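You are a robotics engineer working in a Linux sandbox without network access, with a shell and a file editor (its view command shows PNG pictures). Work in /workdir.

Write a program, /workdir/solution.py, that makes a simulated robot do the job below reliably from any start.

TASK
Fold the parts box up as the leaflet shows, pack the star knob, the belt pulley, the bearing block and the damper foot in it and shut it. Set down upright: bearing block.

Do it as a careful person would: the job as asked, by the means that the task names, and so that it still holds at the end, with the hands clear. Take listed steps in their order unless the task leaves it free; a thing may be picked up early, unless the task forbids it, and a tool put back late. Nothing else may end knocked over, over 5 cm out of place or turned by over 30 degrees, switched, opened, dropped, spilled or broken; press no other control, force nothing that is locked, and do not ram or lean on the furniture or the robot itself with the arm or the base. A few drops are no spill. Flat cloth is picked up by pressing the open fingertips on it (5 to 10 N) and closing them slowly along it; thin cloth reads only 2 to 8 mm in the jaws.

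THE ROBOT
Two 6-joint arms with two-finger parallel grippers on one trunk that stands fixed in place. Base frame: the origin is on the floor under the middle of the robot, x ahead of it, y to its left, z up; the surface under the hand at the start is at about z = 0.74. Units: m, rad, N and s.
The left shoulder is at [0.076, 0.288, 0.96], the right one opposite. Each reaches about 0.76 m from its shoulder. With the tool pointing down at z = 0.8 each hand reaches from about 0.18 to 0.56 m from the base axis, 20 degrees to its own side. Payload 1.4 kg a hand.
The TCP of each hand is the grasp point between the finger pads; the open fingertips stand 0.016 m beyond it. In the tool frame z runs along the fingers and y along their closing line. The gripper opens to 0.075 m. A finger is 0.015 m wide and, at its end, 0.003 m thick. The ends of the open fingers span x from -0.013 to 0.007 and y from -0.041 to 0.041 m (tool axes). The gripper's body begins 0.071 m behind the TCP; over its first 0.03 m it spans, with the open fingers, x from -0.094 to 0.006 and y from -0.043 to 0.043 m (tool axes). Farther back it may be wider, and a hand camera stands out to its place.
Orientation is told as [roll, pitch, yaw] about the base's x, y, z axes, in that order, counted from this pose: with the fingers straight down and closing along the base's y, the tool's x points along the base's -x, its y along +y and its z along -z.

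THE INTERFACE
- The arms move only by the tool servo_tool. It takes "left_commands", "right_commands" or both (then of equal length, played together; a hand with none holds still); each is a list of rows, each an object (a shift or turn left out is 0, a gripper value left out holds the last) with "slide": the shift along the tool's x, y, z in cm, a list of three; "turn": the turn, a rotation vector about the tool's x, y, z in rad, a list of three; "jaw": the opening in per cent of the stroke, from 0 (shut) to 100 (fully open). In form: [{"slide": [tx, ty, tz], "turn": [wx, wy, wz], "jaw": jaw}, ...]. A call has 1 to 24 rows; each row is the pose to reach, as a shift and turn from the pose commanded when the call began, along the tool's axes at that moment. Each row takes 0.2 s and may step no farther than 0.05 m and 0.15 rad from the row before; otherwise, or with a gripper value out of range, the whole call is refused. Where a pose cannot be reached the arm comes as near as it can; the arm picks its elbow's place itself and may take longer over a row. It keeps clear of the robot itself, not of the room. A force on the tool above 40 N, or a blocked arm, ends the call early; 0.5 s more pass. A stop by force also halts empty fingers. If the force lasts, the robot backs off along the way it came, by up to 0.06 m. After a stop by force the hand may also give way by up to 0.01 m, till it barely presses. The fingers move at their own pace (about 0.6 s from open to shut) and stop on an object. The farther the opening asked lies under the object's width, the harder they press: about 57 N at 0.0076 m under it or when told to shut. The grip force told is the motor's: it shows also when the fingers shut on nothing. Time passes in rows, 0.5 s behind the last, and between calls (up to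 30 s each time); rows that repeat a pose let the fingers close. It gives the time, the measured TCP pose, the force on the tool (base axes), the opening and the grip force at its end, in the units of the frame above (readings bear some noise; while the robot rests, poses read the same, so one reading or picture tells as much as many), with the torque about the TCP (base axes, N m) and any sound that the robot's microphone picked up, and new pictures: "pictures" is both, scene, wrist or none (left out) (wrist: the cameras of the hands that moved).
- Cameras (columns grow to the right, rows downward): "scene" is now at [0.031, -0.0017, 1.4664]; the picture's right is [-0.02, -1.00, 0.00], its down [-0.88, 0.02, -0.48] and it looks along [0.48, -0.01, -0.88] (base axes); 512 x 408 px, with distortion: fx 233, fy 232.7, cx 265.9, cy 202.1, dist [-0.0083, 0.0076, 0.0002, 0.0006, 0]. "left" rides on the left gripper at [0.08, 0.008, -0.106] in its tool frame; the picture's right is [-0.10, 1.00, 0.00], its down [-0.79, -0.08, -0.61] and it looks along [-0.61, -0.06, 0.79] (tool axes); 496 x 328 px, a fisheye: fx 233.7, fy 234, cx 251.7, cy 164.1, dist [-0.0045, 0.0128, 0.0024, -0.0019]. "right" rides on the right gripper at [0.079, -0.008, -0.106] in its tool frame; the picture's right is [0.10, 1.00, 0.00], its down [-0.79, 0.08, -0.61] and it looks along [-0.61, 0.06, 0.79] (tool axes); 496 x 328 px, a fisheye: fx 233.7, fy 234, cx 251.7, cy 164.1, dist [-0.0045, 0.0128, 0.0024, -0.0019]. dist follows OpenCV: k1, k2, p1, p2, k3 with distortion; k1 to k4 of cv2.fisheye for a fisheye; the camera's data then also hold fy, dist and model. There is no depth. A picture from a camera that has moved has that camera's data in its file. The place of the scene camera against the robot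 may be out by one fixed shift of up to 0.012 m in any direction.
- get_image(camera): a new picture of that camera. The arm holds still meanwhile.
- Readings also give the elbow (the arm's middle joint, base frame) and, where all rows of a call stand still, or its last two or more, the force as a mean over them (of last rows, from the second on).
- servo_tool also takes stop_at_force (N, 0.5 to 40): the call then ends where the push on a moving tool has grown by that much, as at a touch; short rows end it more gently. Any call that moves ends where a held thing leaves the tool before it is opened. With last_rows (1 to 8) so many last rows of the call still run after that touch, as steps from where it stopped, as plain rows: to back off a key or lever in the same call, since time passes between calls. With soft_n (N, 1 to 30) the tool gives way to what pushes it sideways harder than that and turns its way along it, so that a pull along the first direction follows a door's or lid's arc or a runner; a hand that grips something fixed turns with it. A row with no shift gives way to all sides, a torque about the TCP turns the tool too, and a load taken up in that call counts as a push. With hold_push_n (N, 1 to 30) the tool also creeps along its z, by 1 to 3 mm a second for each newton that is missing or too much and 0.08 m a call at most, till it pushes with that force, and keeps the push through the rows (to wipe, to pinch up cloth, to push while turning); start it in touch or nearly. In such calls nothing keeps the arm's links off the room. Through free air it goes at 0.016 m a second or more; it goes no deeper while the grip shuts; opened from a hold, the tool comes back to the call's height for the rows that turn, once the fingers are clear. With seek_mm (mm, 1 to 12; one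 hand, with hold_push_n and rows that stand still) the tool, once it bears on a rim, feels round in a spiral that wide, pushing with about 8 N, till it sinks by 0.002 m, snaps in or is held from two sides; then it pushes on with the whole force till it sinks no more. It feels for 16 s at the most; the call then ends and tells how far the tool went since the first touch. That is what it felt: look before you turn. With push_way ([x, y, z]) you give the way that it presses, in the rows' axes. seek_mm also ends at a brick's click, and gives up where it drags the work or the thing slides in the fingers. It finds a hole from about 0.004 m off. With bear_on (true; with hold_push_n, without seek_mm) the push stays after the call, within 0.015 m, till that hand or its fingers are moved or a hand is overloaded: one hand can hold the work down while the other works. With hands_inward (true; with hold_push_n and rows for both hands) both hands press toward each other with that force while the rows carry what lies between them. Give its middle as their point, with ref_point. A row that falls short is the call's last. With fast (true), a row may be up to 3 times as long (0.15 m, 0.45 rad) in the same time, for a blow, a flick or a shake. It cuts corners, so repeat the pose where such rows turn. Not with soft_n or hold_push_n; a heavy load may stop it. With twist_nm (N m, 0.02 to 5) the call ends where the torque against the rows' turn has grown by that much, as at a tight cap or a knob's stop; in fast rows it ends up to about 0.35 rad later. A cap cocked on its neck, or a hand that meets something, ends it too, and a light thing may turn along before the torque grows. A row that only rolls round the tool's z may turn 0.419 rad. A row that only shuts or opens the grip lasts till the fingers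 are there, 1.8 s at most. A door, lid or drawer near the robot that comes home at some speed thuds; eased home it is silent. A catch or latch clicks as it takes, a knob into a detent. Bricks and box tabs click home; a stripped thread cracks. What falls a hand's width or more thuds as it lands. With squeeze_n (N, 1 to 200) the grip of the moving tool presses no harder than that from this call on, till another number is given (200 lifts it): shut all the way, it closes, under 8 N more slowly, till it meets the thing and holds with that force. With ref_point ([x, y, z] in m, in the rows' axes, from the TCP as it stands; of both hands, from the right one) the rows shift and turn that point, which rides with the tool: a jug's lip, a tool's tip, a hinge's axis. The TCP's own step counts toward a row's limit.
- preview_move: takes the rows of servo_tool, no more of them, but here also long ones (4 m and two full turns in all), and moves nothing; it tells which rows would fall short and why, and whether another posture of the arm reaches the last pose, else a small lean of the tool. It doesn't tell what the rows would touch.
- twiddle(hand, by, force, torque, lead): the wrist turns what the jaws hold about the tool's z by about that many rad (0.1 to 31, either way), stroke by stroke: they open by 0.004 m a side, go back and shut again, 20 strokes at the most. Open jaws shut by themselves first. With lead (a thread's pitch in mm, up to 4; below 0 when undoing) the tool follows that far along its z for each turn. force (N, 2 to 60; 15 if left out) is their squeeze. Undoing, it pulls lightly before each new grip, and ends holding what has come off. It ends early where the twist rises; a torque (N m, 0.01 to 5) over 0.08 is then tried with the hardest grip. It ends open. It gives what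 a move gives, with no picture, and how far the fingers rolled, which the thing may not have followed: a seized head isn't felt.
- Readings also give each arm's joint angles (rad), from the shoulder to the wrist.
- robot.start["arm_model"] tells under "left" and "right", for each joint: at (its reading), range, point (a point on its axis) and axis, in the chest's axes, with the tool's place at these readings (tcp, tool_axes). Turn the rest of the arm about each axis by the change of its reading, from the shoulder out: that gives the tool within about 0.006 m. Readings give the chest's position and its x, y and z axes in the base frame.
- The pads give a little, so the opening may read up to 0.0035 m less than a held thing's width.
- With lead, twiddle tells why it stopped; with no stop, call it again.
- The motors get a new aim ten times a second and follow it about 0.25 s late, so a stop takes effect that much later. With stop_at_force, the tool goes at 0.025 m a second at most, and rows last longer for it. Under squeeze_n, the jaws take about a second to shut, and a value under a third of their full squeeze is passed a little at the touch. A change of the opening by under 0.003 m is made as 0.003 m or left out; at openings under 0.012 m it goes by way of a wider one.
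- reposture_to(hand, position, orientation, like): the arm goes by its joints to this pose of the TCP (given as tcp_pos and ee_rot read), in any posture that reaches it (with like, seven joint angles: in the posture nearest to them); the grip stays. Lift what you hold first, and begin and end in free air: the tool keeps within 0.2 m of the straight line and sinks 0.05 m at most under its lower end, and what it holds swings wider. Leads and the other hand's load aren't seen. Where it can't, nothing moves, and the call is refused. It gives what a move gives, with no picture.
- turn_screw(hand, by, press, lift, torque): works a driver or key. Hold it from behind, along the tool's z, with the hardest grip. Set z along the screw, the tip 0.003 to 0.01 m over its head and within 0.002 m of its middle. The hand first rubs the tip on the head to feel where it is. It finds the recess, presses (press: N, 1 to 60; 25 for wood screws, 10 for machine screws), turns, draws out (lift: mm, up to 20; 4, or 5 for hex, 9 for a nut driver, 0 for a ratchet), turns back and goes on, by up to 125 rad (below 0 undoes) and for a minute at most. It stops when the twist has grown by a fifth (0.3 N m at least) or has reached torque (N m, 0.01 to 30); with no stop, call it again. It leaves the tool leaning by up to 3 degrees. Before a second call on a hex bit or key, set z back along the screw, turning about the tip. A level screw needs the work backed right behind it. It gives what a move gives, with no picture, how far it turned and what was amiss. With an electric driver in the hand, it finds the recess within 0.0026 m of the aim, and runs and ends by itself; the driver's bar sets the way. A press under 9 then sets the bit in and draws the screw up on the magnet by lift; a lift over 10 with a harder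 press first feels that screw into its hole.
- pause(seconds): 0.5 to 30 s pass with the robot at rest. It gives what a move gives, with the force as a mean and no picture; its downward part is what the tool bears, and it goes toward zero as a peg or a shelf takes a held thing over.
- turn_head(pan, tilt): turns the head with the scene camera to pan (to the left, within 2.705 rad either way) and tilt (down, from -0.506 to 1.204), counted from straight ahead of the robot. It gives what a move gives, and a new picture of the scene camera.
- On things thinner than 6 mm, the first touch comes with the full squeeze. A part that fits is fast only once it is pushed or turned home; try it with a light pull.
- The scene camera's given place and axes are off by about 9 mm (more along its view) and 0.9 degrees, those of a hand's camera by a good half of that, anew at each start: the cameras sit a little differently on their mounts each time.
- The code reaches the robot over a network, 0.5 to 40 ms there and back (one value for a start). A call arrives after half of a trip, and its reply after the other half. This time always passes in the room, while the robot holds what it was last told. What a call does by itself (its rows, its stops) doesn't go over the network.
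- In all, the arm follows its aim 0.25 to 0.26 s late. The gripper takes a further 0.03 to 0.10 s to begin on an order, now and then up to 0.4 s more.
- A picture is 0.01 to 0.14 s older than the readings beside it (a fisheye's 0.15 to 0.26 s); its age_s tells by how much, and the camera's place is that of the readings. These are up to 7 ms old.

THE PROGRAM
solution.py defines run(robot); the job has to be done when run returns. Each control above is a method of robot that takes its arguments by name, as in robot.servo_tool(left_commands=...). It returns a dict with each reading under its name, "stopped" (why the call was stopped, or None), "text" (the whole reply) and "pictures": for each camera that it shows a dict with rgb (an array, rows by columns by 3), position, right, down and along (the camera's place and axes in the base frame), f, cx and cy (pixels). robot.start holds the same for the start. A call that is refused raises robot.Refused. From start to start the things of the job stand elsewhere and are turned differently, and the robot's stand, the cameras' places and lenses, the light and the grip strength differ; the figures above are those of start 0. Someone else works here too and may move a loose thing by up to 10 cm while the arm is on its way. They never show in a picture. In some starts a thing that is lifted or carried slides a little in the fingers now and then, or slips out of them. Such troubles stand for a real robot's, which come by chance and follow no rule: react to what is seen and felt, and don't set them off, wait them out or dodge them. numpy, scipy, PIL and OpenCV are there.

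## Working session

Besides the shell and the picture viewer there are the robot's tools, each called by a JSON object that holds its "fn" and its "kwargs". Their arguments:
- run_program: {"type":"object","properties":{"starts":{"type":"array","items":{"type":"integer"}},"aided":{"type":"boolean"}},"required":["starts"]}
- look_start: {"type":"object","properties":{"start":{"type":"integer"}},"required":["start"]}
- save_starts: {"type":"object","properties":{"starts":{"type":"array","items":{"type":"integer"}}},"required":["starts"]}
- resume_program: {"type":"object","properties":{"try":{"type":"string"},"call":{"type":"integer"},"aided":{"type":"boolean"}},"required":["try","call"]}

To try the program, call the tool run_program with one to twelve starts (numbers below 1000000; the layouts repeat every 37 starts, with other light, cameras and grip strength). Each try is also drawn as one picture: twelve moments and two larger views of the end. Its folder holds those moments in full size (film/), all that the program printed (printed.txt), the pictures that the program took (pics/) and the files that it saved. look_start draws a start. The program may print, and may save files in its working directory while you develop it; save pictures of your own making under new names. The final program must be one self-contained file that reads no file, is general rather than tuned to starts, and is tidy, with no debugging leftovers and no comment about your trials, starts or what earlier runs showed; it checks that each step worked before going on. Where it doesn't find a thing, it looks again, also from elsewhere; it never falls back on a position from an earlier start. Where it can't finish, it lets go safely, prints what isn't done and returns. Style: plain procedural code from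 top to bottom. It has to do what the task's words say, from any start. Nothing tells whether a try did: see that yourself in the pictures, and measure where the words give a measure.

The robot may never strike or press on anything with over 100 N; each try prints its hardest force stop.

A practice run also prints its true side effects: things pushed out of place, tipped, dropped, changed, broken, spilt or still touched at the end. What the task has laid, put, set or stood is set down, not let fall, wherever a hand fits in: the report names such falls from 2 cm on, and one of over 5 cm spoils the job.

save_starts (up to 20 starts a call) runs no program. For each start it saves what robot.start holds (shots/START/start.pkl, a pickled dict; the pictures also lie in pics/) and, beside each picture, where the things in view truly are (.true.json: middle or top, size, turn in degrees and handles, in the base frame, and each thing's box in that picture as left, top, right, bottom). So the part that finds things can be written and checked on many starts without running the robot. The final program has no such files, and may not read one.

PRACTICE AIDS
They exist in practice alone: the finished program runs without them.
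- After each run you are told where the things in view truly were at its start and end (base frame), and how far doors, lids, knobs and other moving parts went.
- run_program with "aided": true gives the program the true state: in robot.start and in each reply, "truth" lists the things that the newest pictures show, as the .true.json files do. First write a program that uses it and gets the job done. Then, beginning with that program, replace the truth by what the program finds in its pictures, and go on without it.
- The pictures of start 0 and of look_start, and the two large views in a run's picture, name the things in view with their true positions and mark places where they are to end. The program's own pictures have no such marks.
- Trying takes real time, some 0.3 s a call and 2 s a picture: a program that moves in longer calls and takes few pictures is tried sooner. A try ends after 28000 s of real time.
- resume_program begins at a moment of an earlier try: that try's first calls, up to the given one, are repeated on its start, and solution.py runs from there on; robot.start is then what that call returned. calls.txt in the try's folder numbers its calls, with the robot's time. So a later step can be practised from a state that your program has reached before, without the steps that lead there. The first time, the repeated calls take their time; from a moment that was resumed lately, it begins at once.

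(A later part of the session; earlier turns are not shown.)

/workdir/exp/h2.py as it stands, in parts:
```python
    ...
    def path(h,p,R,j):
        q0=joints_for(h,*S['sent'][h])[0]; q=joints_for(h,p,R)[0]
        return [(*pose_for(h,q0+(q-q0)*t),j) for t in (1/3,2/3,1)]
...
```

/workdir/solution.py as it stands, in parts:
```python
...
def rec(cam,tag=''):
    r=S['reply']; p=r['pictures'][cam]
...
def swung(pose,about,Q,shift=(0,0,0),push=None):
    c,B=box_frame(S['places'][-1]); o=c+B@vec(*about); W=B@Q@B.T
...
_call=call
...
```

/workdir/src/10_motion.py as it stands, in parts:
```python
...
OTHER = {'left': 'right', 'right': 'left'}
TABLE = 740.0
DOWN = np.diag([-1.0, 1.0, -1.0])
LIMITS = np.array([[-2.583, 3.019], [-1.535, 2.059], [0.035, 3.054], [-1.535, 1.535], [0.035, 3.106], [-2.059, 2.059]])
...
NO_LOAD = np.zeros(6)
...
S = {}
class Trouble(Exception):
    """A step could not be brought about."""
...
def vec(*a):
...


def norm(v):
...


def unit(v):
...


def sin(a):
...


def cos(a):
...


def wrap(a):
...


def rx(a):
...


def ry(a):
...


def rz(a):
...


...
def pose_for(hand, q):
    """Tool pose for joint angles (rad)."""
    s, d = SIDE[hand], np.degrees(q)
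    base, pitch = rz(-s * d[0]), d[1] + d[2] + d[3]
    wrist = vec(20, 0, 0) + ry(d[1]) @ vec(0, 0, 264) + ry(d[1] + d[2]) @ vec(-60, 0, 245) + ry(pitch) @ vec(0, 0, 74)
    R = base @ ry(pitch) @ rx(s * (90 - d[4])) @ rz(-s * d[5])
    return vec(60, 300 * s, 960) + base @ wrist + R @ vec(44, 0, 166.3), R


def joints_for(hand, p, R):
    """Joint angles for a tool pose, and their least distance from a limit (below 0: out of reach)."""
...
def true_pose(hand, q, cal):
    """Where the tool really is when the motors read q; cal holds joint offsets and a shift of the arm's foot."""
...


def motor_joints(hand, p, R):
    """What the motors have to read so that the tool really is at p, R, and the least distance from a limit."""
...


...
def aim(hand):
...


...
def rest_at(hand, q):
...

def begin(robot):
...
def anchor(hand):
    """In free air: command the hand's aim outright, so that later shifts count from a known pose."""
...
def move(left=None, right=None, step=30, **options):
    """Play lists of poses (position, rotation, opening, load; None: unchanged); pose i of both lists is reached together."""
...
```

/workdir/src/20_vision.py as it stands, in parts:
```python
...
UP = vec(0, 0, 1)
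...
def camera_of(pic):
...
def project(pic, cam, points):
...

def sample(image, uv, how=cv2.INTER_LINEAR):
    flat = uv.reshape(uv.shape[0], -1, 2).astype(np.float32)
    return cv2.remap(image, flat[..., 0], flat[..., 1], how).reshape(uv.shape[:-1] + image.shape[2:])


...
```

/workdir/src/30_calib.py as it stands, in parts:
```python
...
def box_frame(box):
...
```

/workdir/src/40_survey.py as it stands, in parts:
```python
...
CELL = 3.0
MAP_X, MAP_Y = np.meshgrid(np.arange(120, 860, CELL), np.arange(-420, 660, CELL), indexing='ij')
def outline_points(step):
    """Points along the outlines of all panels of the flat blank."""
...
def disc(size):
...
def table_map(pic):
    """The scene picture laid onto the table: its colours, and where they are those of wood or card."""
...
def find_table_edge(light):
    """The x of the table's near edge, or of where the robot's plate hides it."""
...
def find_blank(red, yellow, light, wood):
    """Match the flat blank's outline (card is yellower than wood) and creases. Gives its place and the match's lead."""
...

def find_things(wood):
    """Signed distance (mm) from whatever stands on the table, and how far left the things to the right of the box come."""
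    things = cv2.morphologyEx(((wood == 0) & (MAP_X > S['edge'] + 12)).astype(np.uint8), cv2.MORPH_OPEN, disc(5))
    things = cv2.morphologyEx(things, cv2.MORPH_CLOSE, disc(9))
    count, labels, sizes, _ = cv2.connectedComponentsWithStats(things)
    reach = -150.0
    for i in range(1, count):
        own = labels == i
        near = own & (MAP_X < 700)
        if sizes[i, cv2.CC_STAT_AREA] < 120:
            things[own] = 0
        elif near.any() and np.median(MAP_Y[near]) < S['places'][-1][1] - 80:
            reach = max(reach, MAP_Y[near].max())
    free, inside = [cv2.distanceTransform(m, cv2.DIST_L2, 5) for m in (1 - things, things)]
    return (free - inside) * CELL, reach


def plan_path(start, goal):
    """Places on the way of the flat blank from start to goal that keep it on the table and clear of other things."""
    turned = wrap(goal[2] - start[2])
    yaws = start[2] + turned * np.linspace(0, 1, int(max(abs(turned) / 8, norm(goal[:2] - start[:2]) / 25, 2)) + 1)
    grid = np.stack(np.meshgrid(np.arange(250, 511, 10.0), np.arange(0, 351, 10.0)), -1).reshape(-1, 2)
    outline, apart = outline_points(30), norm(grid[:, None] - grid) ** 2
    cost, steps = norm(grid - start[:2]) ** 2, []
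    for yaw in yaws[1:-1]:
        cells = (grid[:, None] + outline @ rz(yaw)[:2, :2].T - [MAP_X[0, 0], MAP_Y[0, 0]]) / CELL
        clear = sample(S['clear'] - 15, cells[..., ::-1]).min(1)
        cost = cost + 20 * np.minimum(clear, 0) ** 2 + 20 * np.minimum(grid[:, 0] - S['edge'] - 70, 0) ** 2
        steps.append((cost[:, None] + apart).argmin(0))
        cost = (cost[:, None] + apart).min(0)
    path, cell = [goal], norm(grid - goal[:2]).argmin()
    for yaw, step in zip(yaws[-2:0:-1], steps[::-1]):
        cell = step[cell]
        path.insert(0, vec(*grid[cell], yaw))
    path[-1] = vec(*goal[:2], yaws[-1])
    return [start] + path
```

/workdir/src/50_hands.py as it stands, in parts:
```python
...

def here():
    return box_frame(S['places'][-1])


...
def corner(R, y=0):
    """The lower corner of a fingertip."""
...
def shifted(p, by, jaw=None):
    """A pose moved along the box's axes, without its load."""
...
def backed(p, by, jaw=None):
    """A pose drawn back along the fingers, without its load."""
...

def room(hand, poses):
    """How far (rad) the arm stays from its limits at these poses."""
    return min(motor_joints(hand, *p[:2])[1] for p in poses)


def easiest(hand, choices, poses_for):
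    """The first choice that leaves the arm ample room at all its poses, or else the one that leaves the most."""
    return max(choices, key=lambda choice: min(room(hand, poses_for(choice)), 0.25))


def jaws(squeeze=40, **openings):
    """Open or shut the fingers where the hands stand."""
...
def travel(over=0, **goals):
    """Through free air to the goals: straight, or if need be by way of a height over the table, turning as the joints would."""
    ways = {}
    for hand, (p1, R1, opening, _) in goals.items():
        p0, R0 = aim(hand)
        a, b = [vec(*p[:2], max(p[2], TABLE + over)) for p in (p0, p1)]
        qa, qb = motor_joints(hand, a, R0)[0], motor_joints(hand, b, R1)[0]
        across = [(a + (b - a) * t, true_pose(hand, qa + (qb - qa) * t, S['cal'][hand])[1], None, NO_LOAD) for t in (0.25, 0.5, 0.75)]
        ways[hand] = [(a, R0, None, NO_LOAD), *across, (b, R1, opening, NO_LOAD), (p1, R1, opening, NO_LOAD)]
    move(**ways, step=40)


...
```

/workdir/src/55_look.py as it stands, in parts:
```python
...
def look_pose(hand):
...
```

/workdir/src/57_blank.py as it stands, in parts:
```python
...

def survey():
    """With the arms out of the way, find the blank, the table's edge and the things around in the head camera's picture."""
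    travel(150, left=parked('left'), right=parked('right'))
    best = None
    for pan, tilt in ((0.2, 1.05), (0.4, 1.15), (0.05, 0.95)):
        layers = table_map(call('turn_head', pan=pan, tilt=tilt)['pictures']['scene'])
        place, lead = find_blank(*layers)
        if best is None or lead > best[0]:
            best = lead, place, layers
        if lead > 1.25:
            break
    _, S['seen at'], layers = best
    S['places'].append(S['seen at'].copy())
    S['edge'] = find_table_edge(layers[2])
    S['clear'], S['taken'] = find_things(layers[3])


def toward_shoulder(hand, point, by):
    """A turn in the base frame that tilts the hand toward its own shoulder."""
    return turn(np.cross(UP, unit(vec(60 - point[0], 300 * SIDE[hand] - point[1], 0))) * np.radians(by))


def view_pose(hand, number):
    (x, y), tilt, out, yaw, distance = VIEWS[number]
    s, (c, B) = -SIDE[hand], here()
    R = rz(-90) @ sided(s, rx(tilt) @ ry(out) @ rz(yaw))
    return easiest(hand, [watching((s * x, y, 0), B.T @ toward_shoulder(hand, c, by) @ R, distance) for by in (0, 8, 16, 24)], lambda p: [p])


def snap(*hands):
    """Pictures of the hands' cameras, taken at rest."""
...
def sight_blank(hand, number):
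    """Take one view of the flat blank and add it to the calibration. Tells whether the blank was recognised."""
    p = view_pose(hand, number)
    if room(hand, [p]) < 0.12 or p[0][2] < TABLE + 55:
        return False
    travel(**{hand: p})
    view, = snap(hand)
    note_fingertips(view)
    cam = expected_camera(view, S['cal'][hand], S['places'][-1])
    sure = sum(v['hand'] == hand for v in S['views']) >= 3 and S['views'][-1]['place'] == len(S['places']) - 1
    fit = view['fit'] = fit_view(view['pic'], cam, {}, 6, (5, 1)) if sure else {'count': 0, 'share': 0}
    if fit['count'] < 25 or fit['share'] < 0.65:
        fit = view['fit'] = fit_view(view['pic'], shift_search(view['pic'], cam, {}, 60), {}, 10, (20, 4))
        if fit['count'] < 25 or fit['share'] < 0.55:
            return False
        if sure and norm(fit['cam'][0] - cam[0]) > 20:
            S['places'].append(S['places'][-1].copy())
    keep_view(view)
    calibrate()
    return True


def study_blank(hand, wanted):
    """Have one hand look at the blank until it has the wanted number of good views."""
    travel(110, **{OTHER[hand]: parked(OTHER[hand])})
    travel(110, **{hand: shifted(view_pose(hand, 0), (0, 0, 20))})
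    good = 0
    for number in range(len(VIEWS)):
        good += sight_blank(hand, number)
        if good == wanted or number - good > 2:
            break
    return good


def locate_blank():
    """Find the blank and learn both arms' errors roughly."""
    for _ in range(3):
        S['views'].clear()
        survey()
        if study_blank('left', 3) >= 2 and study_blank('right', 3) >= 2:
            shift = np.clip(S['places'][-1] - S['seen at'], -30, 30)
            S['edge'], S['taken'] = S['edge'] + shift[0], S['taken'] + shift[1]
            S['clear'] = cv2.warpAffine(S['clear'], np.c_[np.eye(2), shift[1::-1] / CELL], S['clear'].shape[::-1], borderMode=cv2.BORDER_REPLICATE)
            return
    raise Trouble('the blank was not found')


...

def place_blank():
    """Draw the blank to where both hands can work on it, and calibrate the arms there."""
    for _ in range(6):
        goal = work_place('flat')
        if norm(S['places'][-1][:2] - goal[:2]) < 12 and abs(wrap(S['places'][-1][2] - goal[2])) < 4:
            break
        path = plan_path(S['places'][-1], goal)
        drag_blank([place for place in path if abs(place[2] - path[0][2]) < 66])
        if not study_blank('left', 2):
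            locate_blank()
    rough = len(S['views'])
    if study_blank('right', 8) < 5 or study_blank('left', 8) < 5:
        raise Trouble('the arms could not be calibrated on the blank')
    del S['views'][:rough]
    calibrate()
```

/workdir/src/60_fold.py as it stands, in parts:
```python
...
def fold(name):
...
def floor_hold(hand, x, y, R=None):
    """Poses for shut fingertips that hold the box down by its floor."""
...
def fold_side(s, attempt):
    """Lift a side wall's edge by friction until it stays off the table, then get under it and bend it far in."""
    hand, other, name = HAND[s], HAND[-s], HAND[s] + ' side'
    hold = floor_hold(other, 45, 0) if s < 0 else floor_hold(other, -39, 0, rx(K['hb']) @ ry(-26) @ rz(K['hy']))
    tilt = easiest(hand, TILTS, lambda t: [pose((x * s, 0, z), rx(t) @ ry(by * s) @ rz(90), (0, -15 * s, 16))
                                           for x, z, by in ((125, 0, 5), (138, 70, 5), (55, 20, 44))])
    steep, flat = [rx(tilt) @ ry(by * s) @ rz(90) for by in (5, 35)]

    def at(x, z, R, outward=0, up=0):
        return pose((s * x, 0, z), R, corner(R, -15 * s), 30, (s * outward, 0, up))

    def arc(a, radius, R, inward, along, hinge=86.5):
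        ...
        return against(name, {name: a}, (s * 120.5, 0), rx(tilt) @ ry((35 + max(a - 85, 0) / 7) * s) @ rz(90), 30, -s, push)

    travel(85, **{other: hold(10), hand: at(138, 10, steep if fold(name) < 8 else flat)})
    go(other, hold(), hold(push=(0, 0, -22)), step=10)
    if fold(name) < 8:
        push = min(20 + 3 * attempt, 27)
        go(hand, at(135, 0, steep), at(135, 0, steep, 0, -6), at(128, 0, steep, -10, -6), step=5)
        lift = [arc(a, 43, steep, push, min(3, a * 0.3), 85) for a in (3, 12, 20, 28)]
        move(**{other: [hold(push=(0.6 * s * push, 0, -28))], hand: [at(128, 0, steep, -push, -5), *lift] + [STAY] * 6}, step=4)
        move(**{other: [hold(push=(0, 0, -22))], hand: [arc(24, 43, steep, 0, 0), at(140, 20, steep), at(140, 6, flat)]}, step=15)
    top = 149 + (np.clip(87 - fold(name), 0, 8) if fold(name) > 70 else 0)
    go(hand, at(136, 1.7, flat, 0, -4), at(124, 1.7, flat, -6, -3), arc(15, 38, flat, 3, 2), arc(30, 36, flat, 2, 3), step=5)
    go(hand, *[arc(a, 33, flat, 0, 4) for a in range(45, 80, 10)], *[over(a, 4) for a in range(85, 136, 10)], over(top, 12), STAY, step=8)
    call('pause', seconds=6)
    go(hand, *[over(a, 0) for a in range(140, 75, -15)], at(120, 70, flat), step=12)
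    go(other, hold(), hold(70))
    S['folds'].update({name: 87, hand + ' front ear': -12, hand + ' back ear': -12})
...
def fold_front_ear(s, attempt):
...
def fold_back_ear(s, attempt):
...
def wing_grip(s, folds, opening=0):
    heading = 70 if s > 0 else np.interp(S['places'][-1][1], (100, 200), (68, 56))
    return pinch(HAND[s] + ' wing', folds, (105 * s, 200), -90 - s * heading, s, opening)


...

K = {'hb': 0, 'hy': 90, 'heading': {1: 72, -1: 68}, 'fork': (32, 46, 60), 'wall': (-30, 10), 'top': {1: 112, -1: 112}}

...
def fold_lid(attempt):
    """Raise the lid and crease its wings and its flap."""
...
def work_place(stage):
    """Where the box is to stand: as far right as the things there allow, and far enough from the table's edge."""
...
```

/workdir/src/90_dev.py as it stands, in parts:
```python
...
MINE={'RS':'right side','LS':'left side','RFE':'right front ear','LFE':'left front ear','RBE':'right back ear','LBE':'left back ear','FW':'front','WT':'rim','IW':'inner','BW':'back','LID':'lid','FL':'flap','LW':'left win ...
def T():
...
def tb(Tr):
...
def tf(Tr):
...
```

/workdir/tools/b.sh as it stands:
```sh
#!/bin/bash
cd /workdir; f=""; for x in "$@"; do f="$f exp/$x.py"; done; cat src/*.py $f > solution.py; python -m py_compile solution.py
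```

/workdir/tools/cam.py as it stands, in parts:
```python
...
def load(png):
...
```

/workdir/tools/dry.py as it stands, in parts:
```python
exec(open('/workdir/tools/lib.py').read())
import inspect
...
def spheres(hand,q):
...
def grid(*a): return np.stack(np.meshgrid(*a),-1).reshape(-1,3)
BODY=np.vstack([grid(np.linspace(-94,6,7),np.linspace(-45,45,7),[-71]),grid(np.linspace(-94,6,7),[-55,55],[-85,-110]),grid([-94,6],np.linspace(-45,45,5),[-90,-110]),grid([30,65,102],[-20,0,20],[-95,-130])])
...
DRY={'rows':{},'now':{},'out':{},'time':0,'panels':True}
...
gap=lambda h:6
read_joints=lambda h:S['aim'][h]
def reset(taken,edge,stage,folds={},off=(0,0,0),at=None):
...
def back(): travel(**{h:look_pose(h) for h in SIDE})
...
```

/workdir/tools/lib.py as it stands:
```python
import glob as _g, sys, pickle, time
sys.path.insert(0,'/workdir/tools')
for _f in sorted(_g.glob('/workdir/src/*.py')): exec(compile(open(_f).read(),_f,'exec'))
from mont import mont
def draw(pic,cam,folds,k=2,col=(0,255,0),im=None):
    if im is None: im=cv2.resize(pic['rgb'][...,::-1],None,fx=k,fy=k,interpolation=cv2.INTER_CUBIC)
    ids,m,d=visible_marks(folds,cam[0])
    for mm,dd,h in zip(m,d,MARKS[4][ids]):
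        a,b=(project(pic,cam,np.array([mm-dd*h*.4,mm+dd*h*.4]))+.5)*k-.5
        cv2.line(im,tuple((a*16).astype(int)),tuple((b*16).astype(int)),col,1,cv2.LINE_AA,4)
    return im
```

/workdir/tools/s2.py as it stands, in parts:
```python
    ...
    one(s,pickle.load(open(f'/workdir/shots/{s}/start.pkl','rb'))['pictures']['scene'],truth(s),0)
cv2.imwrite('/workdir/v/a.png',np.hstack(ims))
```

```bash
cd /workdir; python - <<'E'
s=open('src/60_fold.py').read()
s=s.replace("hold = floor_hold(other, 45, 0) if s < 0 else floor_hold(other, -39, 0, rx(K['hb']) @ ry(-26) @ rz(K['hy']))","hold = floor_hold(other, 45 if s < 0 else -38, 0)")
s=s.replace("K = {'hb': 0, 'hy': 90, 'heading'","K = {'heading'").replace("0.6 * s * push","0.4 * s * push").replace("(68, 56))","(68, 55))")
open('src/60_fold.py','w').write(s)
E
cat > src/85_run.py <<'E'


# ---------------------------------------------------------------- the job

def let_go():
    """Open both hands, draw them up and away, and start afresh from where they then are."""
    for hand in SIDE:
        rest_at(hand, read_joints(hand))
    for _ in range(3):
        try:
            jaws(**{hand: max(gap(hand), min(gap(hand) + 22, 60)) for hand in SIDE})
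            move(**{hand: [backed(p, 35), (backed(p, 35)[0] + [0, 30 * SIDE[hand], 50], None, None, None)]
                    for hand in SIDE for p in [(*aim(hand), None)]}, step=15)
            break
        except Halted:
            continue
    for hand in SIDE:
        anchor(hand)


def bring_about(what, action, done, will_do=None, tries=3):
    """Do a step and look at the result; do it again while it has not worked."""
    for attempt in range(tries):
        if done():
            return
        try:
            action(attempt)
        except Trouble as trouble:
            print('%s: %s' % (what, trouble))
            let_go()
        look()
    if not (will_do or done)():
        raise Trouble(what + ' did not come about')


def fold_walls():
    for s in (-1, 1):
        name = HAND[s] + ' side'
        bring_about(name, lambda attempt: fold_side(s, attempt), lambda: fold(name) > 83.5, lambda: fold(name) > 76, 4)
    for s in (1, -1):
        name = HAND[s] + ' front ear'
        bring_about(name, lambda attempt: fold_front_ear(s, attempt), lambda: fold(name) > 76, lambda: fold(name) > 65)
    bring_about('front crease', crease_front, lambda: fold('front') > 14)
    bring_about('front wall', roll_front, lambda: fold('rim') + fold('inner') > 165)
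    bring_about('tabs', seat_front, lambda: S['heard'].count('click') >= 2, lambda: fold('rim') > 82)
    for s in (-1, 1):
        name = HAND[s] + ' back ear'
        bring_about(name, lambda attempt: fold_back_ear(s, attempt), lambda: fold(name) > 78, lambda: fold(name) > 65)
E
cat > exp/r0.py <<'E'
REC=[]; _call=call; _bring=bring_about; _drag=drag_blank; _sight=sight_blank
def call(name,**a):
    S['calls']=S.get('calls',0)+1
    r=_call(name,**a)
    if name=='turn_head': REC.append(dict(tag='scene',pic=r['pictures']['scene'],truth=T(),calls=S['calls']))
    return r
def slim(v): return {**v,'pic':{k:x for k,x in v['pic'].items() if k not in('light','free')}}
def state(): return pickle.loads(pickle.dumps({k:v for k,v in S.items() if k not in('robot','reply','read','views','tips')}))
def dump(): pickle.dump(REC,open('rec.pkl','wb'))
def look():
    travel(**{h:look_pose(h) for h in SIDE})
    views=snap(*SIDE); Tr=T(); before=state()
    if 'err' not in S: S['err']=S['places'][-1]-tb(Tr); S['err'][2]=wrap(S['err'][2]); print('err',S['err'],'edge',round(S['edge']),'taken',round(S['taken']))
    if 'parts box' in Tr: S['places'].append(tb(Tr)+S['err'])
    S['folds'].update(tf(Tr))
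    REC.append(dict(tag=S.get('step'),views=[slim(v) for v in views],truth=Tr,before=before,state=state(),calls=S['calls']))
    old=before.get('shown',{}); new={k:round(v) for k,v in tf(Tr).items() if abs(v-old.get(k,0))>3.5}; S['shown']={**old,**new}
    inv={v:k for k,v in MINE.items()}; d=S['places'][-1]-before['places'][-1]
    print(f"{S['calls']}:"+' '.join(f'{inv[k]}{v}' for k,v in new.items())+(f' d{np.round(d).astype(int)}' if abs(d).max()>4 else ''),end='; ')
def bring_about(what,*a,**k):
    S['step']=what; _bring(what,*a,**k)
def sight_blank(hand,number):
    n=len(S['views']); ok=_sight(hand,number)
    if not ok: print('miss',hand[0],number,end='; ')
    if ok and S.get('dragged') is not None and 'parts box' in T():
        d=tb(T())-S.pop('dragged'); d[2]=wrap(d[2]); print('drag off',np.round(d).astype(int),end='; ')
    return ok
def drag_blank(path):
    _drag(path); S['dragged']=path[-1].copy()
def restore(robot,run,calls):
    r=[r for r in pickle.load(open(f'/workdir/runs/{run}/rec.pkl','rb')) if r['calls']==calls and 'state' in r][0]
    S.clear(); S.update(r['state'],robot=robot,reply=robot.start,read=robot.start,views=[],tips={h:[] for h in SIDE})
def guarded(job):
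    try: job()
    except Exception as e:
        import traceback; print('FAIL',S.get('calls'),repr(e)[:150],[(f.name,f.lineno) for f in traceback.extract_tb(e.__traceback__)][-4:])
    dump()
E
cat > exp/r1.py <<'E'
def run(robot):
    def job():
        begin(robot); locate_blank(); place_blank(); look(); fold_walls()
        S['step']='lid'; fold_lid(0); look()
    guarded(job)
E
tools/b.sh r0 r1; df -h /workdir | tail -1; python tools/dry.py rs lid
```

```text
/dev/vda        252G  2.2G   80G   3% /
rs 30s rtray@45 -100:2 | rtray@47 -45:0 0:-1 39:-4 60:-4 108:-12 105:-12 | arms@44 0:6 39:-5 60:-5 108:-5 105:-5 | rtable@47 108:8 105:8
lid 92s lq6@227 108:-4 105:-3
```

{"fn": "run_program", "kwargs": {"starts": [2,10], "aided": true}}

```text
start 2: the program ran to its end; ended at 23 s after 13 calls; force stops 0; side effects: none; picture: runs/072_start2/film.png
truly, at the start (base frame, m): parts box middle [0.272, 0.135, 0.741], turned -120.0 degrees; star knob middle [0.222, -0.07, 0.756], turned -103.0 degrees; parts box inside top [0.274, 0.134, 0.743], turned -120.0 degrees; belt pulley middle [0.206, -0.14, 0.755], turned -103.0 degrees; bearing block middle [0.318, -0.092, 0.758], turned -13.0 degrees; damper foot middle [0.302, -0.162, 0.756], turned -103.0 degrees; parts box left back ear middle [0.407, 0.181, 0.741], turned to 0.0 degrees (shut 90.0, open 0.0); parts box left side middle [0.327, 0.228, 0.741], turned to 0.0 degrees (shut 90.0, open 0.0); parts box back wall middle [0.353, 0.088, 0.741], turned to -0.0 degrees (shut 90.0, open 0.0); order tray middle [0.263, -0.116, 0.747], turned -103.0 degrees; parts box right lid wing middle [0.381, -0.043, 0.741], turned to 0.0 degrees (shut 90.0, open 0.0); parts box left lid wing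 middle [0.481, 0.127, 0.741], turned to 0.0 degrees (shut 90.0, open 0.0); parts box lid middle [0.428, 0.043, 0.741], turned to 0.0 degrees (shut 90.0, open 0.0); parts box left front ear middle [0.245, 0.276, 0.741], turned to -0.0 degrees (shut 90.0, open 0.0); parts box front wall middle [0.192, 0.182, 0.741], turned to -0.0 degrees (shut 90.0, open 0.0); parts box right back ear middle [0.297, -0.005, 0.741], turned to 0.0 degrees (shut 90.0, open 0.0)
truly, at the end (base frame, m): parts box middle [0.272, 0.135, 0.741], turned -120.0 degrees; star knob middle [0.222, -0.07, 0.756], turned -103.0 degrees; parts box inside top [0.274, 0.134, 0.743], turned -120.0 degrees; belt pulley middle [0.206, -0.14, 0.755], turned -103.0 degrees; bearing block middle [0.318, -0.092, 0.758], turned -13.0 degrees; damper foot middle [0.302, -0.162, 0.756], turned -103.0 degrees; parts box left front ear middle [0.245, 0.276, 0.741], turned to -0.0 degrees (shut 90.0, open 0.0); parts box front wall middle [0.192, 0.182, 0.741], turned to -0.0 degrees (shut 90.0, open 0.0); parts box wall top middle [0.17, 0.195, 0.741], turned to -0.0 degrees (shut 90.0, open 0.0); parts box left side middle [0.327, 0.228, 0.741], turned to 0.0 degrees (shut 90.0, open 0.0); parts box inner wall middle [0.149, 0.207, 0.741], turned to 0.0 degrees (shut 90.0, open 0.0); blue t-shirt middle [0.338, -0.399, 0.777], its own corners (two of the hem, then the upper outer ends) [[0.314, -0.428, 0.745], [0.325, -0.369, 0.745], [0.308, -0.31, 0.745], [0.384, -0.445, 0.745]], the middle of its top edge [0.352, -0.372, 0.804], 19% lying open; parts box left back ear middle [0.407, 0.181, 0.741], turned to 0.0 degrees (shut 90.0, open 0.0); shirt basket middle [0.33, -0.39, 0.77], turned -90.0 degrees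; parts box back wall middle [0.353, 0.088, 0.741], turned to -0.0 degrees (shut 90.0, open 0.0); parts box right side middle [0.217, 0.042, 0.741], turned to 0.0 degrees (shut 90.0, open 0.0)
truly, parts that move: parts box left back ear turns from 90 (shut) to 0 (open) degrees: 0 at the start, 0 to 0 on the way, 0 at the end; parts box left side turns from 90 (shut) to 0 (open) degrees: 0 at the start, 0 to 0 on the way, 0 at the end; parts box back wall turns from 90 (shut) to 0 (open) degrees: -0 at the start, -0 to -0 on the way, -0 at the end; parts box right lid wing turns from 90 (shut) to 0 (open) degrees: 0 at the start, 0 to 0 on the way, 0 at the end; parts box left lid wing turns from 90 (shut) to 0 (open) degrees: 0 at the start, 0 to 0 on the way, 0 at the end; parts box lid turns from 90 (shut) to 0 (open) degrees: 0 at the start, 0 to 0 on the way, 0 at the end; parts box left front ear turns from 90 (shut) to 0 (open) degrees: -0 at the start, -0 to -0 on the way, -0 at the end; parts box front wall turns from 90 (shut) to 0 (open) degrees: -0 at the start, -0 to -0 on the way, -0 at the end
FAIL 13 Halted('a pose was out of reach') [('locate_blank', 913), ('study_blank', 898), ('travel', 808), ('move', 220)]

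start 10: the program ran to its end; ended at 47 s after 22 calls; force stops 0; side effects: order box front is still touched; order box back is still touched; picture: runs/072_start10/film.png
truly, at the start (base frame, m): parts box middle [0.412, 0.248, 0.741], turned 26.0 degrees; star knob middle [0.496, -0.042, 0.756], turned 98.0 degrees; parts box inside top [0.412, 0.249, 0.743], turned 26.0 degrees; belt pulley middle [0.485, 0.029, 0.755], turned 98.0 degrees; bearing block middle [0.399, -0.056, 0.758], turned -172.0 degrees; damper foot middle [0.388, 0.015, 0.756], turned 98.0 degrees; order tray middle [0.441, -0.014, 0.747], turned 98.0 degrees; blue t-shirt middle [0.388, -0.249, 0.777], its own corners (two of the hem, then the upper outer ends) [[0.364, -0.278, 0.745], [0.375, -0.219, 0.745], [0.358, -0.16, 0.745], [0.434, -0.295, 0.745]], the middle of its top edge [0.402, -0.222, 0.804], 19% lying open; shirt basket middle [0.38, -0.24, 0.77], turned -90.0 degrees; parts box left side middle [0.315, 0.2, 0.741], turned to 0.0 degrees (shut 90.0, open 0.0); parts box left front ear middle [0.358, 0.115, 0.741], turned to -0.0 degrees (shut 90.0, open 0.0); parts box left back ear middle [0.275, 0.283, 0.741], turned to 0.0 degrees (shut 90.0, open 0.0); parts box front wall middle [0.454, 0.164, 0.741], turned to -0.0 degrees (shut 90.0, open 0.0); parts box wall top middle [0.465, 0.142, 0.741], turned to -0.0 degrees (shut 90.0, open 0.0); parts box back wall middle [0.371, 0.332, 0.741], turned to -0.0 degrees (shut 90.0, open 0.0); parts box inner wall middle [0.476, 0.12, 0.741], turned to 0.0 degrees (shut 90.0, open 0.0)
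truly, at the end (base frame, m): parts box middle [0.365, 0.247, 0.742], turned 14.0 degrees; star knob middle [0.496, -0.042, 0.756], turned 98.0 degrees; parts box inside top [0.364, 0.249, 0.743], turned 14.0 degrees; belt pulley middle [0.485, 0.029, 0.755], turned 98.0 degrees; bearing block middle [0.399, -0.056, 0.758], turned -172.0 degrees; damper foot middle [0.388, 0.015, 0.756], turned 98.0 degrees; parts box back wall middle [0.342, 0.338, 0.742], turned to -0.0 degrees (shut 90.0, open 0.0); parts box left front ear middle [0.282, 0.129, 0.742], turned to 0.0 degrees (shut 90.0, open 0.0); parts box front wall middle [0.387, 0.156, 0.742], turned to 0.0 degrees (shut 90.0, open 0.0); parts box wall top middle [0.393, 0.132, 0.742], turned to 0.0 degrees (shut 90.0, open 0.0); parts box inner wall middle [0.399, 0.108, 0.742], turned to 0.0 degrees (shut 90.0, open 0.0); parts box lid middle [0.322, 0.423, 0.741], turned to -0.0 degrees (shut 90.0, open 0.0); parts box left side middle [0.26, 0.221, 0.742], turned to 0.0 degrees (shut 90.0, open 0.0); parts box right back ear middle [0.447, 0.363, 0.742], turned to 0.0 degrees (shut 90.0, open 0.0); parts box left back ear middle [0.238, 0.311, 0.742], turned to 0.0 degrees (shut 90.0, open 0.0); parts box right lid wing middle [0.416, 0.449, 0.742], turned to 0.0 degrees (shut 90.0, open 0.0)
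truly, parts that move: parts box left side turns from 90 (shut) to 0 (open) degrees: 0 at the start, 0 to 0 on the way, 0 at the end; parts box left front ear turns from 90 (shut) to 0 (open) degrees: -0 at the start, -0 to -0 on the way, 0 at the end; parts box left back ear turns from 90 (shut) to 0 (open) degrees: 0 at the start, 0 to 0 on the way, 0 at the end; parts box front wall turns from 90 (shut) to 0 (open) degrees: -0 at the start, -0 to -0 on the way, 0 at the end; parts box wall top turns from 90 (shut) to 0 (open) degrees: -0 at the start, -0 to -0 on the way, 0 at the end; parts box back wall turns from 90 (shut) to 0 (open) degrees: -0 at the start, -0 to -0 on the way, -0 at the end; parts box inner wall turns from 90 (shut) to 0 (open) degrees: 0 at the start, 0 to 0 on the way, 0 at the end; parts box lid flap turns from 90 (shut) to 0 (open) degrees: 0 at the start, 0 to 0 on the way, 0 at the end
FAIL 22 Halted('a pose was out of reach') [('place_blank', 946), ('drag_blank', 1418), ('drag_blank', 935), ('move', 220)]
```

```bash
cd /workdir; python - <<'E'
import pickle,numpy as np
np.set_printoptions(precision=0,suppress=True,linewidth=200)
SL,SX,SBOX=pickle.load(open('v/spheres.pkl','rb')); print(SBOX); print([(int(l),*np.round(x).astype(int).tolist()) for l,x in zip(SL,SX) if l>=3])
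E
cat > tools/maps.py <<'E'
exec(open('/workdir/tools/lib.py').read())
ims=[]
for run in sys.argv[1:]:
  for d in sorted(_g.glob(f'/workdir/runs/{run}*')):
    R=pickle.load(open(d+'/rec.pkl','rb')); r=[r for r in R if r['tag']=='scene'][0]; pic=r['pic']
    m=table_map(pic); S['edge']=find_table_edge(m[2]); pl,lead=find_blank(*m); S['places']=[pl]; S['clear'],S['taken']=find_things(m[3])
    im=sample(pic['rgb'],project(pic,camera_of(pic),np.stack([MAP_X,MAP_Y,0*MAP_X+740],-1)))[...,::-1].copy(); im[S['clear']<0]//=2
    px=lambda p:((p[...,:2]-[MAP_X[0,0],MAP_Y[0,0]])/CELL)[...,::-1].astype(np.int32); hull=cv2.convexHull(outline_points(30).astype(np.float32))[:,0]
    path=plan_path(pl,work_place('flat'))
    for p,col in [(p,(0,0,255)) for p in path[::max(1,len(path)//3)]+[path[-1]]]+[(work_place('front'),(255,0,0))]:
        c,B=box_frame(p); cv2.polylines(im,[px(np.c_[hull,np.zeros(len(hull))]@B.T+c)],True,col,1)
    im[int((S['edge']-120)/3)]=(255,0,0); im=im[::-1,::-1][20:,:300].copy(); cv2.putText(im,d.split('start')[1],(3,14),0,.5,(0,255,255),2); ims.append(im)
    print(d[-7:],np.round(pl),'%.2f'%lead,S['edge'],S['taken'])
while len(ims)>4 and len(ims)%4: ims.append(ims[0]*0)
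cv2.imwrite('/workdir/v/a.png',np.vstack([np.hstack(ims[i:i+4]) for i in range(0,len(ims),4)]))
E
python tools/maps.py 072
```

```text
[163. 785. 862.]
[(3, -1, 0, -9, 31), (3, 0, 0, 17, 29), (4, -86, -60, -55, 9), (4, -95, -27, -91, 4), (4, -91, 58, -58, 8), (4, -98, 17, -95, 4), (4, 1, -62, -45, 5), (4, 7, -51, -73, 5), (4, -30, 62, -28, 5), (4, 5, 58, -55, 7), (4, -48, 0, -147, 27), (4, 38, 6, -124, 5), (4, 93, 1, -123, 9), (4, 75, -5, -104, 5), (4, -55, -5, -12, 3), (4, 5, 41, 10, 5), (4, 3, -42, 8, 7)]
start10 [415. 237.  25.] 1.70 195.0 57.0
_start2 [ 257.  132. -120.] 1.68 168.0 -36.0
```

View /workdir/v/a.png

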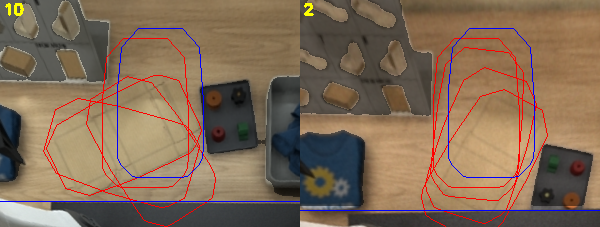

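```bash
cd /workdir; python - <<'E'
import sys; sys.path.insert(0,'tools')
from lib import *
R=pickle.load(open('runs/072_start2/rec.pkl','rb')); a=R[0]['pic']['rgb'][30:260,60:400,::-1]
import glob
fs=sorted(glob.glob('runs/072_start10/pics/*left.png')); b=cv2.imread(fs[0])[::-1,::-1]
a=cv2.resize(a,None,fx=2,fy=2,interpolation=cv2.INTER_CUBIC); b=cv2.resize(b,(int(496*460/328),460))
cv2.imwrite('v/a.png',np.hstack([a,b])); print(R[0]['pic']['position'])
E
```

```text
[0.  0.  1.5]
```

View /workdir/v/a.png

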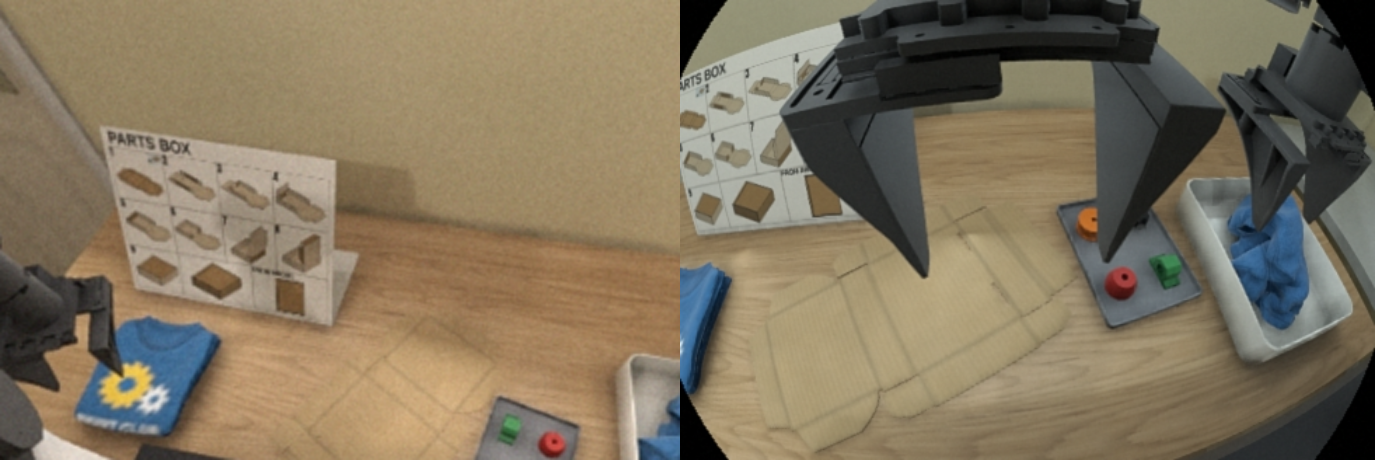

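```bash
cd /workdir; python - <<'E'
import sys; sys.path.insert(0,'tools')
from lib import *
R=pickle.load(open('runs/072_start2/rec.pkl','rb')); pic=R[0]['pic']; cam=camera_of(pic)
uv=np.array([[332,324],[134,291],[335,160],[100,126],[358,254]])/2+[60,30]
def pts(x):
    o=vec(x[0],x[1],742); B=rz(x[2]); up=B@vec(sin(x[3]),0,cos(x[3]))*x[5]; l=B@vec(0,x[4],0)
    return np.array([o,o+l,o+up,o+l+up,o+B@vec(x[6],0,0)])
r=least_squares(lambda x:(project(pic,cam,pts(x))-uv).ravel(),[455,255,0,25,420,300,180]); print(r.x,r.fun)
E
```

```text
[449.9 261.7  -0.3  32.  429.  305.9 189.3] [-0.1  0.6  0.2 -0.5  0.3 -0.4 -0.2  0.4 -0.4 -0.1]
```

```bash
cd /workdir; python - <<'E'
s=open('src/50_hands.py').read()
a=s.index("def room("); b=s.index("def easiest")
s=s[:a]+'''def on_map(layer, points):
    return sample(layer, (points[..., 1::-1] - [MAP_Y[0, 0], MAP_X[0, 0]]) / CELL, edge=cv2.BORDER_REPLICATE)


def room(hand, poses):
    """How far the arm stays from its limits (rad) and the hand from the robot's plate and the leaflet's stand (dm)."""
    body = np.array([p[0] + BODY @ p[1].T for p in poses])
    plate = norm(body - np.clip(body, [-300, -500, 785], [163, 500, 862])).min()
    stand = on_map(S['stand'], body - (body[..., 2:] - TABLE) * [0.55, 0, 0]).min() if 'stand' in S else 99
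    return min(*[motor_joints(hand, *p[:2])[1] for p in poses], plate / 100, stand / 100)


'''+s[b:]
s=s.replace('''

def here():''','''BODY = np.array([(x, y, z) for x in (-97, 10) for y in (-62, 62) for z in (-50, -95)] + [(102, 0, -100), (102, 0, -132), (0, 0, 16)])


def here():''',1)
a=s.index("        across = [(a + (b - a)"); b=s.index("        ways[hand] = [(a, R0")
s=s[:a]+'''        across = []
        for t in (0.2, 0.4, 0.6, 0.8):
            (swung, R), straight = true_pose(hand, qa + (qb - qa) * t, S['cal'][hand]), a + (b - a) * t
            swung[2] = max(swung[2], straight[2])
            across.append(easiest(hand, [(straight + (swung - straight) * k, R, None, NO_LOAD) for k in (0, 0.5, 1)], lambda p: [p]))
'''+s[b:]
s=s.replace('''        a, b = [vec(*p[:2], max(p[2], TABLE + over)) for p in (p0, p1)]
''','''        a, b = [easiest(hand, [vec(*p[:2], max(p[2], TABLE + over)) + unit(SHOULDER[hand] - p) * [k, k, 0] * (p[2] < TABLE + over) for k in (0, 10, 20)],
                        lambda c: [(c, R)]) for p, R in ((p0, R0), (p1, R1))]
''')
open('src/50_hands.py','w').write(s)
s=open('src/10_motion.py').read()
s=s.replace("TABLE = 740.0\n","SHOULDER = {'left': np.array([60.0, 300, 960]), 'right': np.array([60.0, -300, 960])}\nTABLE = 740.0\n").replace("vec(60, 300 * s, 960)","SHOULDER[hand]")
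open('src/10_motion.py','w').write(s)
s=open('src/20_vision.py').read()
s=s.replace("def sample(image, uv, how=cv2.INTER_LINEAR):","def sample(image, uv, how=cv2.INTER_LINEAR, edge=cv2.BORDER_CONSTANT):").replace("flat[..., 1], how)","flat[..., 1], how, borderMode=edge)")
open('src/20_vision.py','w').write(s)
s=open('src/40_survey.py').read()
a=s.index("def find_things"); b=s.index("def plan_path")
s=s[:a]+'''def distance_from(mask):
    """Signed distance (mm) from a region of the map."""
    return (cv2.distanceTransform(1 - mask, cv2.DIST_L2, 5) - cv2.distanceTransform(mask, cv2.DIST_L2, 5)) * CELL


def note_things(wood, shift):
    """File the distances from all things on the table and from the tall stand, and how far left the things on the right come."""
    things = cv2.morphologyEx(((wood == 0) & (MAP_X > S['edge'] + 12)).astype(np.uint8), cv2.MORPH_OPEN, disc(5))
    things = cv2.morphologyEx(things, cv2.MORPH_CLOSE, disc(9))
    things = cv2.warpAffine(things, np.c_[np.eye(2), shift[1::-1] / CELL], things.shape[::-1], borderMode=cv2.BORDER_REPLICATE)
    count, labels, sizes, _ = cv2.connectedComponentsWithStats(things)
    S['taken'], stand = -150.0, things * ((MAP_X > 420) & (MAP_Y > 150))
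    for i in range(1, count):
        own = labels == i
        near = own & (MAP_X < 680)
        if sizes[i, cv2.CC_STAT_AREA] < 120:
            things[own] = stand[own] = 0
        elif near.any() and np.median(MAP_Y[near]) < S['places'][-1][1] - 80:
            S['taken'] = max(S['taken'], MAP_Y[near].max())
    S['clear'], S['stand'] = distance_from(things), distance_from(stand)


'''+s[b:]
s=s.replace('''        cells = (grid[:, None] + outline @ rz(yaw)[:2, :2].T - [MAP_X[0, 0], MAP_Y[0, 0]]) / CELL
        clear = sample(S['clear'] - 15, cells[..., ::-1]).min(1)
''','''        clear = on_map(S['clear'], grid[:, None] + outline @ rz(yaw)[:2, :2].T).min(1) - 15
''')
open('src/40_survey.py','w').write(s)
s=open('src/57_blank.py').read()
s=s.replace('''    _, S['seen at'], layers = best
    S['places'].append(S['seen at'].copy())
    S['edge'] = find_table_edge(layers[2])
    S['clear'], S['taken'] = find_things(layers[3])
''','''    _, place, layers = best
    S['places'].append(place.copy())
    S['edge'] = find_table_edge(layers[2])
    note_things(layers[3], np.zeros(2))
    return place, layers[3]
''').replace("        survey()\n","        place, wood = survey()\n")
a=s.index("            shift = np.clip"); b=s.index("            return\n    raise Trouble('the blank was not")
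s=s[:a]+'''            shift = np.clip(S['places'][-1] - place, -30, 30)
            note_things(wood, shift)
            S['edge'] += shift[0]
'''+s[b:]
s=s.replace("unit(vec(60 - point[0], 300 * SIDE[hand] - point[1], 0))","unit((SHOULDER[hand] - point) * [1, 1, 0])")
s=s.replace("for by in (0, 8, 16, 24)], lambda p: [p])","for by in (0, 8, 16, 24, -8, -16)], lambda p: [p])")
s=s.replace('''    travel(110, **{hand: shifted(view_pose(hand, 0), (0, 0, 20))})
''','').replace("    travel(**{hand: p})\n","    travel(100, **{hand: p})\n")
open('src/57_blank.py','w').write(s)
E
cat > tools/dry0.py <<'E'
__name__='x'; exec(open('/workdir/tools/dry.py').read())
L=pickle.load(open('v/lay.pkl','rb')); YM={17:-113,31:-100,22:57,10:74,16:-31,3:-92,2:-20}
def sight_blank(hand,number):
    p=view_pose(hand,number)
    if room(hand,[p])<0.12 or p[0][2]<TABLE+55: DRY['skipped'].append(hand[0]+str(number)); return False
    travel(100,**{hand:p}); S['views'].append(0); return True
calibrate=lambda:0
for s in [int(a) for a in sys.argv[1:]] or range(37):
    l=L[s]; reset(YM.get(s,l['ym']),min(l['edge'],320),'flat',at=parked); S['places']=[l['box'].copy()]; DRY['skipped']=[]
    S['clear']=distance_from(((MAP_Y<S['taken'])&(abs(MAP_X-(l['tray'][1] if l['tray'] else 420))<100)|((MAP_X>560)&(MAP_Y>330))).astype(np.uint8))
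    try:
        a=study_blank('left',3),study_blank('right',3); place_blank(); back()
    except Trouble as e: print(e)
    print(s,a,len(S['places']),' '.join(DRY['skipped']),[(k,*v) for k,v in DRY['out'].items() if v[0]<3 and 'easel' not in k])
E
python tools/dry0.py
```

```text
0 (3, 3) 2  []
1 (3, 3) 3  []
2 (3, 3) 2  [('rplate', -14, 105)]
3 (3, 3) 2  []
4 (3, 3) 2  []
5 (3, 3) 2 r1 r7 []
6 (3, 3) 2 r7 []
7 (3, 3) 2  []
8 (3, 3) 2  []
9 (3, 3) 3 r1 r7 [('rplate', -17, 105), ('rtray', -6, 105)]
10 (3, 3) 3 r7 [('rreach', -12, 104), ('rplate', -17, 105)]
11 (3, 3) 2 r7 []
12 (3, 3) 2  []
13 (3, 3) 2  []
14 (3, 3) 3  [('rplate', -1, 105)]
15 (3, 3) 2  []
16 (3, 3) 2  []
17 (3, 3) 2  []
18 (3, 3) 2 r7 []
19 (3, 3) 2  []
20 (3, 3) 2 r7 []
21 (3, 3) 2  []
22 (3, 3) 2 r1 r7 [('rreach', -1, 105), ('rplate', -13, 0), ('lplate', 1, 105)]
23 (3, 3) 2  []
24 (3, 3) 2  []
25 (3, 3) 2  []
26 (3, 3) 2 r7 [('rreach', -3, 0), ('rtray', 2, 105)]
27 (3, 3) 2  []
28 (3, 3) 2 r7 []
29 (3, 3) 2 r7 []
30 (3, 3) 2 r7 [('rreach', -1, 0)]
31 (3, 3) 2  []
32 (3, 3) 2  []
33 (3, 3) 2  []
34 (3, 3) 2  []
35 (3, 3) 3  [('rreach', -1, 105)]
36 (3, 3) 2  []
```

```bash
cd /workdir; python - <<'E'
s=open('src/57_blank.py').read()
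a=s.index("def drag_blank"); b=s.index("def place_blank")
s=s[:a]+'''def pressing(hand, points):
    """Poses for shut fingertips that come down on the first point, draw what lies there along the others, and rise."""
    turns = [toward_shoulder(hand, points[0], by) @ rx(-SIDE[hand] * out) @ DOWN for by, out in ((0, 24), (0, 33), (12, 24), (10, 33), (24, 16), (36, 8))]
    R = easiest(hand, turns, lambda R: [(p + UP * z - R[:, 2] * 16, R) for p in points for z in (0, 60)])
    at = R @ corner(R @ DOWN)
    pushes = [3.5 * (b - a) / max(norm(b - a), 5) - 9 * UP for a, b in zip(points, points[1:])]
    keys = [(points[0] + 12 * UP, 0 * UP), (points[0], 0 * UP), (points[0], -9 * UP), (points[0], pushes[0]), *zip(points[1:], pushes),
            (points[-1], -9 * UP), (points[-1], 0 * UP), (points[-1] + 60 * UP, 0 * UP)]
    return [(p - at, R, 0, np.r_[F, np.cross(at, F)]) for p, F in keys]


def drag_blank(path):
    """Press on the blank with both hands and draw it along a row of places."""
    midway = rz(-(path[0][2] + path[-1][2]) / 2)
    choices = [{hand: pressing(hand, [c + B @ midway @ vec(ahead, 85 * s, 3) for c, B in map(box_frame, path)]) for hand, s in SIDE.items()}
               for ahead in (0, 55, -55) if min(place[0] for place in path) + ahead > S['edge'] + 55 or ahead > 0]
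    ways = max(choices, key=lambda ways: min(0.25, *[room(hand, way) for hand, way in ways.items()]))
    travel(70, **{hand: way[0] for hand, way in ways.items()})
    move(**ways, step=12)
    S['places'].append(path[-1])


'''+s[b:]
open('src/57_blank.py','w').write(s)
E
python tools/dry0.py 2 9 10 14 22 26 30 35 5 1; python - <<'E'
__name__='x'; exec(open('/workdir/tools/dry.py').read())
reset(57,192,'flat',at=parked); print(look_pose('right')[0],room('right',[look_pose('right')]))
def command(hand,p,R,opening,load):
    if hand=='right': print(np.round(p).astype(int),np.round(np.degrees(joints_for(hand,p,R)[0])).astype(int),round(room(hand,[(p,R)]),2),end=' ')
    DRY['rows'].setdefault(hand,[]).append((p,R,opening,load)); return p,R,opening
back()
E
```

```text
2 (3, 3) 2  [('rplate', -13, 108), ('rtray', -1, 109)]
9 (3, 3) 3 r1 r7 [('rreach', 0, 109), ('rplate', -17, 109), ('rtray', -3, 109)]
10 (3, 3) 3 r7 [('rreach', -5, 108), ('rplate', -7, 109), ('rtray', -3, 109)]
14 (3, 3) 3  []
22 (3, 3) 2 r1 r7 [('rplate', -13, 0), ('rtray', -2, 109)]
26 (3, 3) 2 r7 [('rreach', -3, 0), ('rtray', -3, 109)]
30 (3, 3) 2 r7 [('rreach', -1, 0)]
35 (3, 3) 3  []
5 (3, 3) 2 r1 r7 []
1 (3, 3) 3  []
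[359.2 144.  888.7] 0.3517929125194976
[ 215 -470  960] [-43   0 109  71  90 -23] 0.3 [ 222 -439  956] [-38  -4 114  69  89 -19] 0.33 [ 229 -409  953] [-31  -8 118  68  89 -13] 0.35 [ 237 -378  949] [-24 -11 121  66  88  -7] 0.38 [ 244 -347  946] [-16 -13 123  65  89   0] 0.41 [ 251 -317  942] [ -8 -14 125  63  88   7] 0.44 [ 258 -286  939] [  0 -14 125  60  88  14] 0.48 [ 265 -255  935] [  7 -13 125  58  89  20] 0.52 [ 273 -224  931] [ 14 -11 125  55  89  26] 0.57 [ 280 -194  928] [ 20  -8 124  52  89  31] 0.62 [ 287 -163  924] [ 25  -5 122  50  89  35] 0.67 [ 294 -132  921] [ 30  -1 119  47  89  38] 0.71 [ 302 -102  917] [ 34   3 117  45  89  41] 0.76 [309 -71 914] [ 37   7 113  43  88  43] 0.79 [316 -40 910] [ 39  12 109  41  88  45] 0.82 [323 -10 906] [ 42  17 104  40  87  46] 0.84 [330  21 903] [44 21 99 39 86 48] 0.84 [338  52 899] [45 27 92 39 84 48] 0.73 [345  83 896] [47 33 84 40 82 49] 0.61 [352 113 892] [48 39 76 41 81 49] 0.48 [359 144 889] [49 46 65 44 79 50] 0.35 [359 144 889] [49 46 65 44 79 50] 0.35 
```

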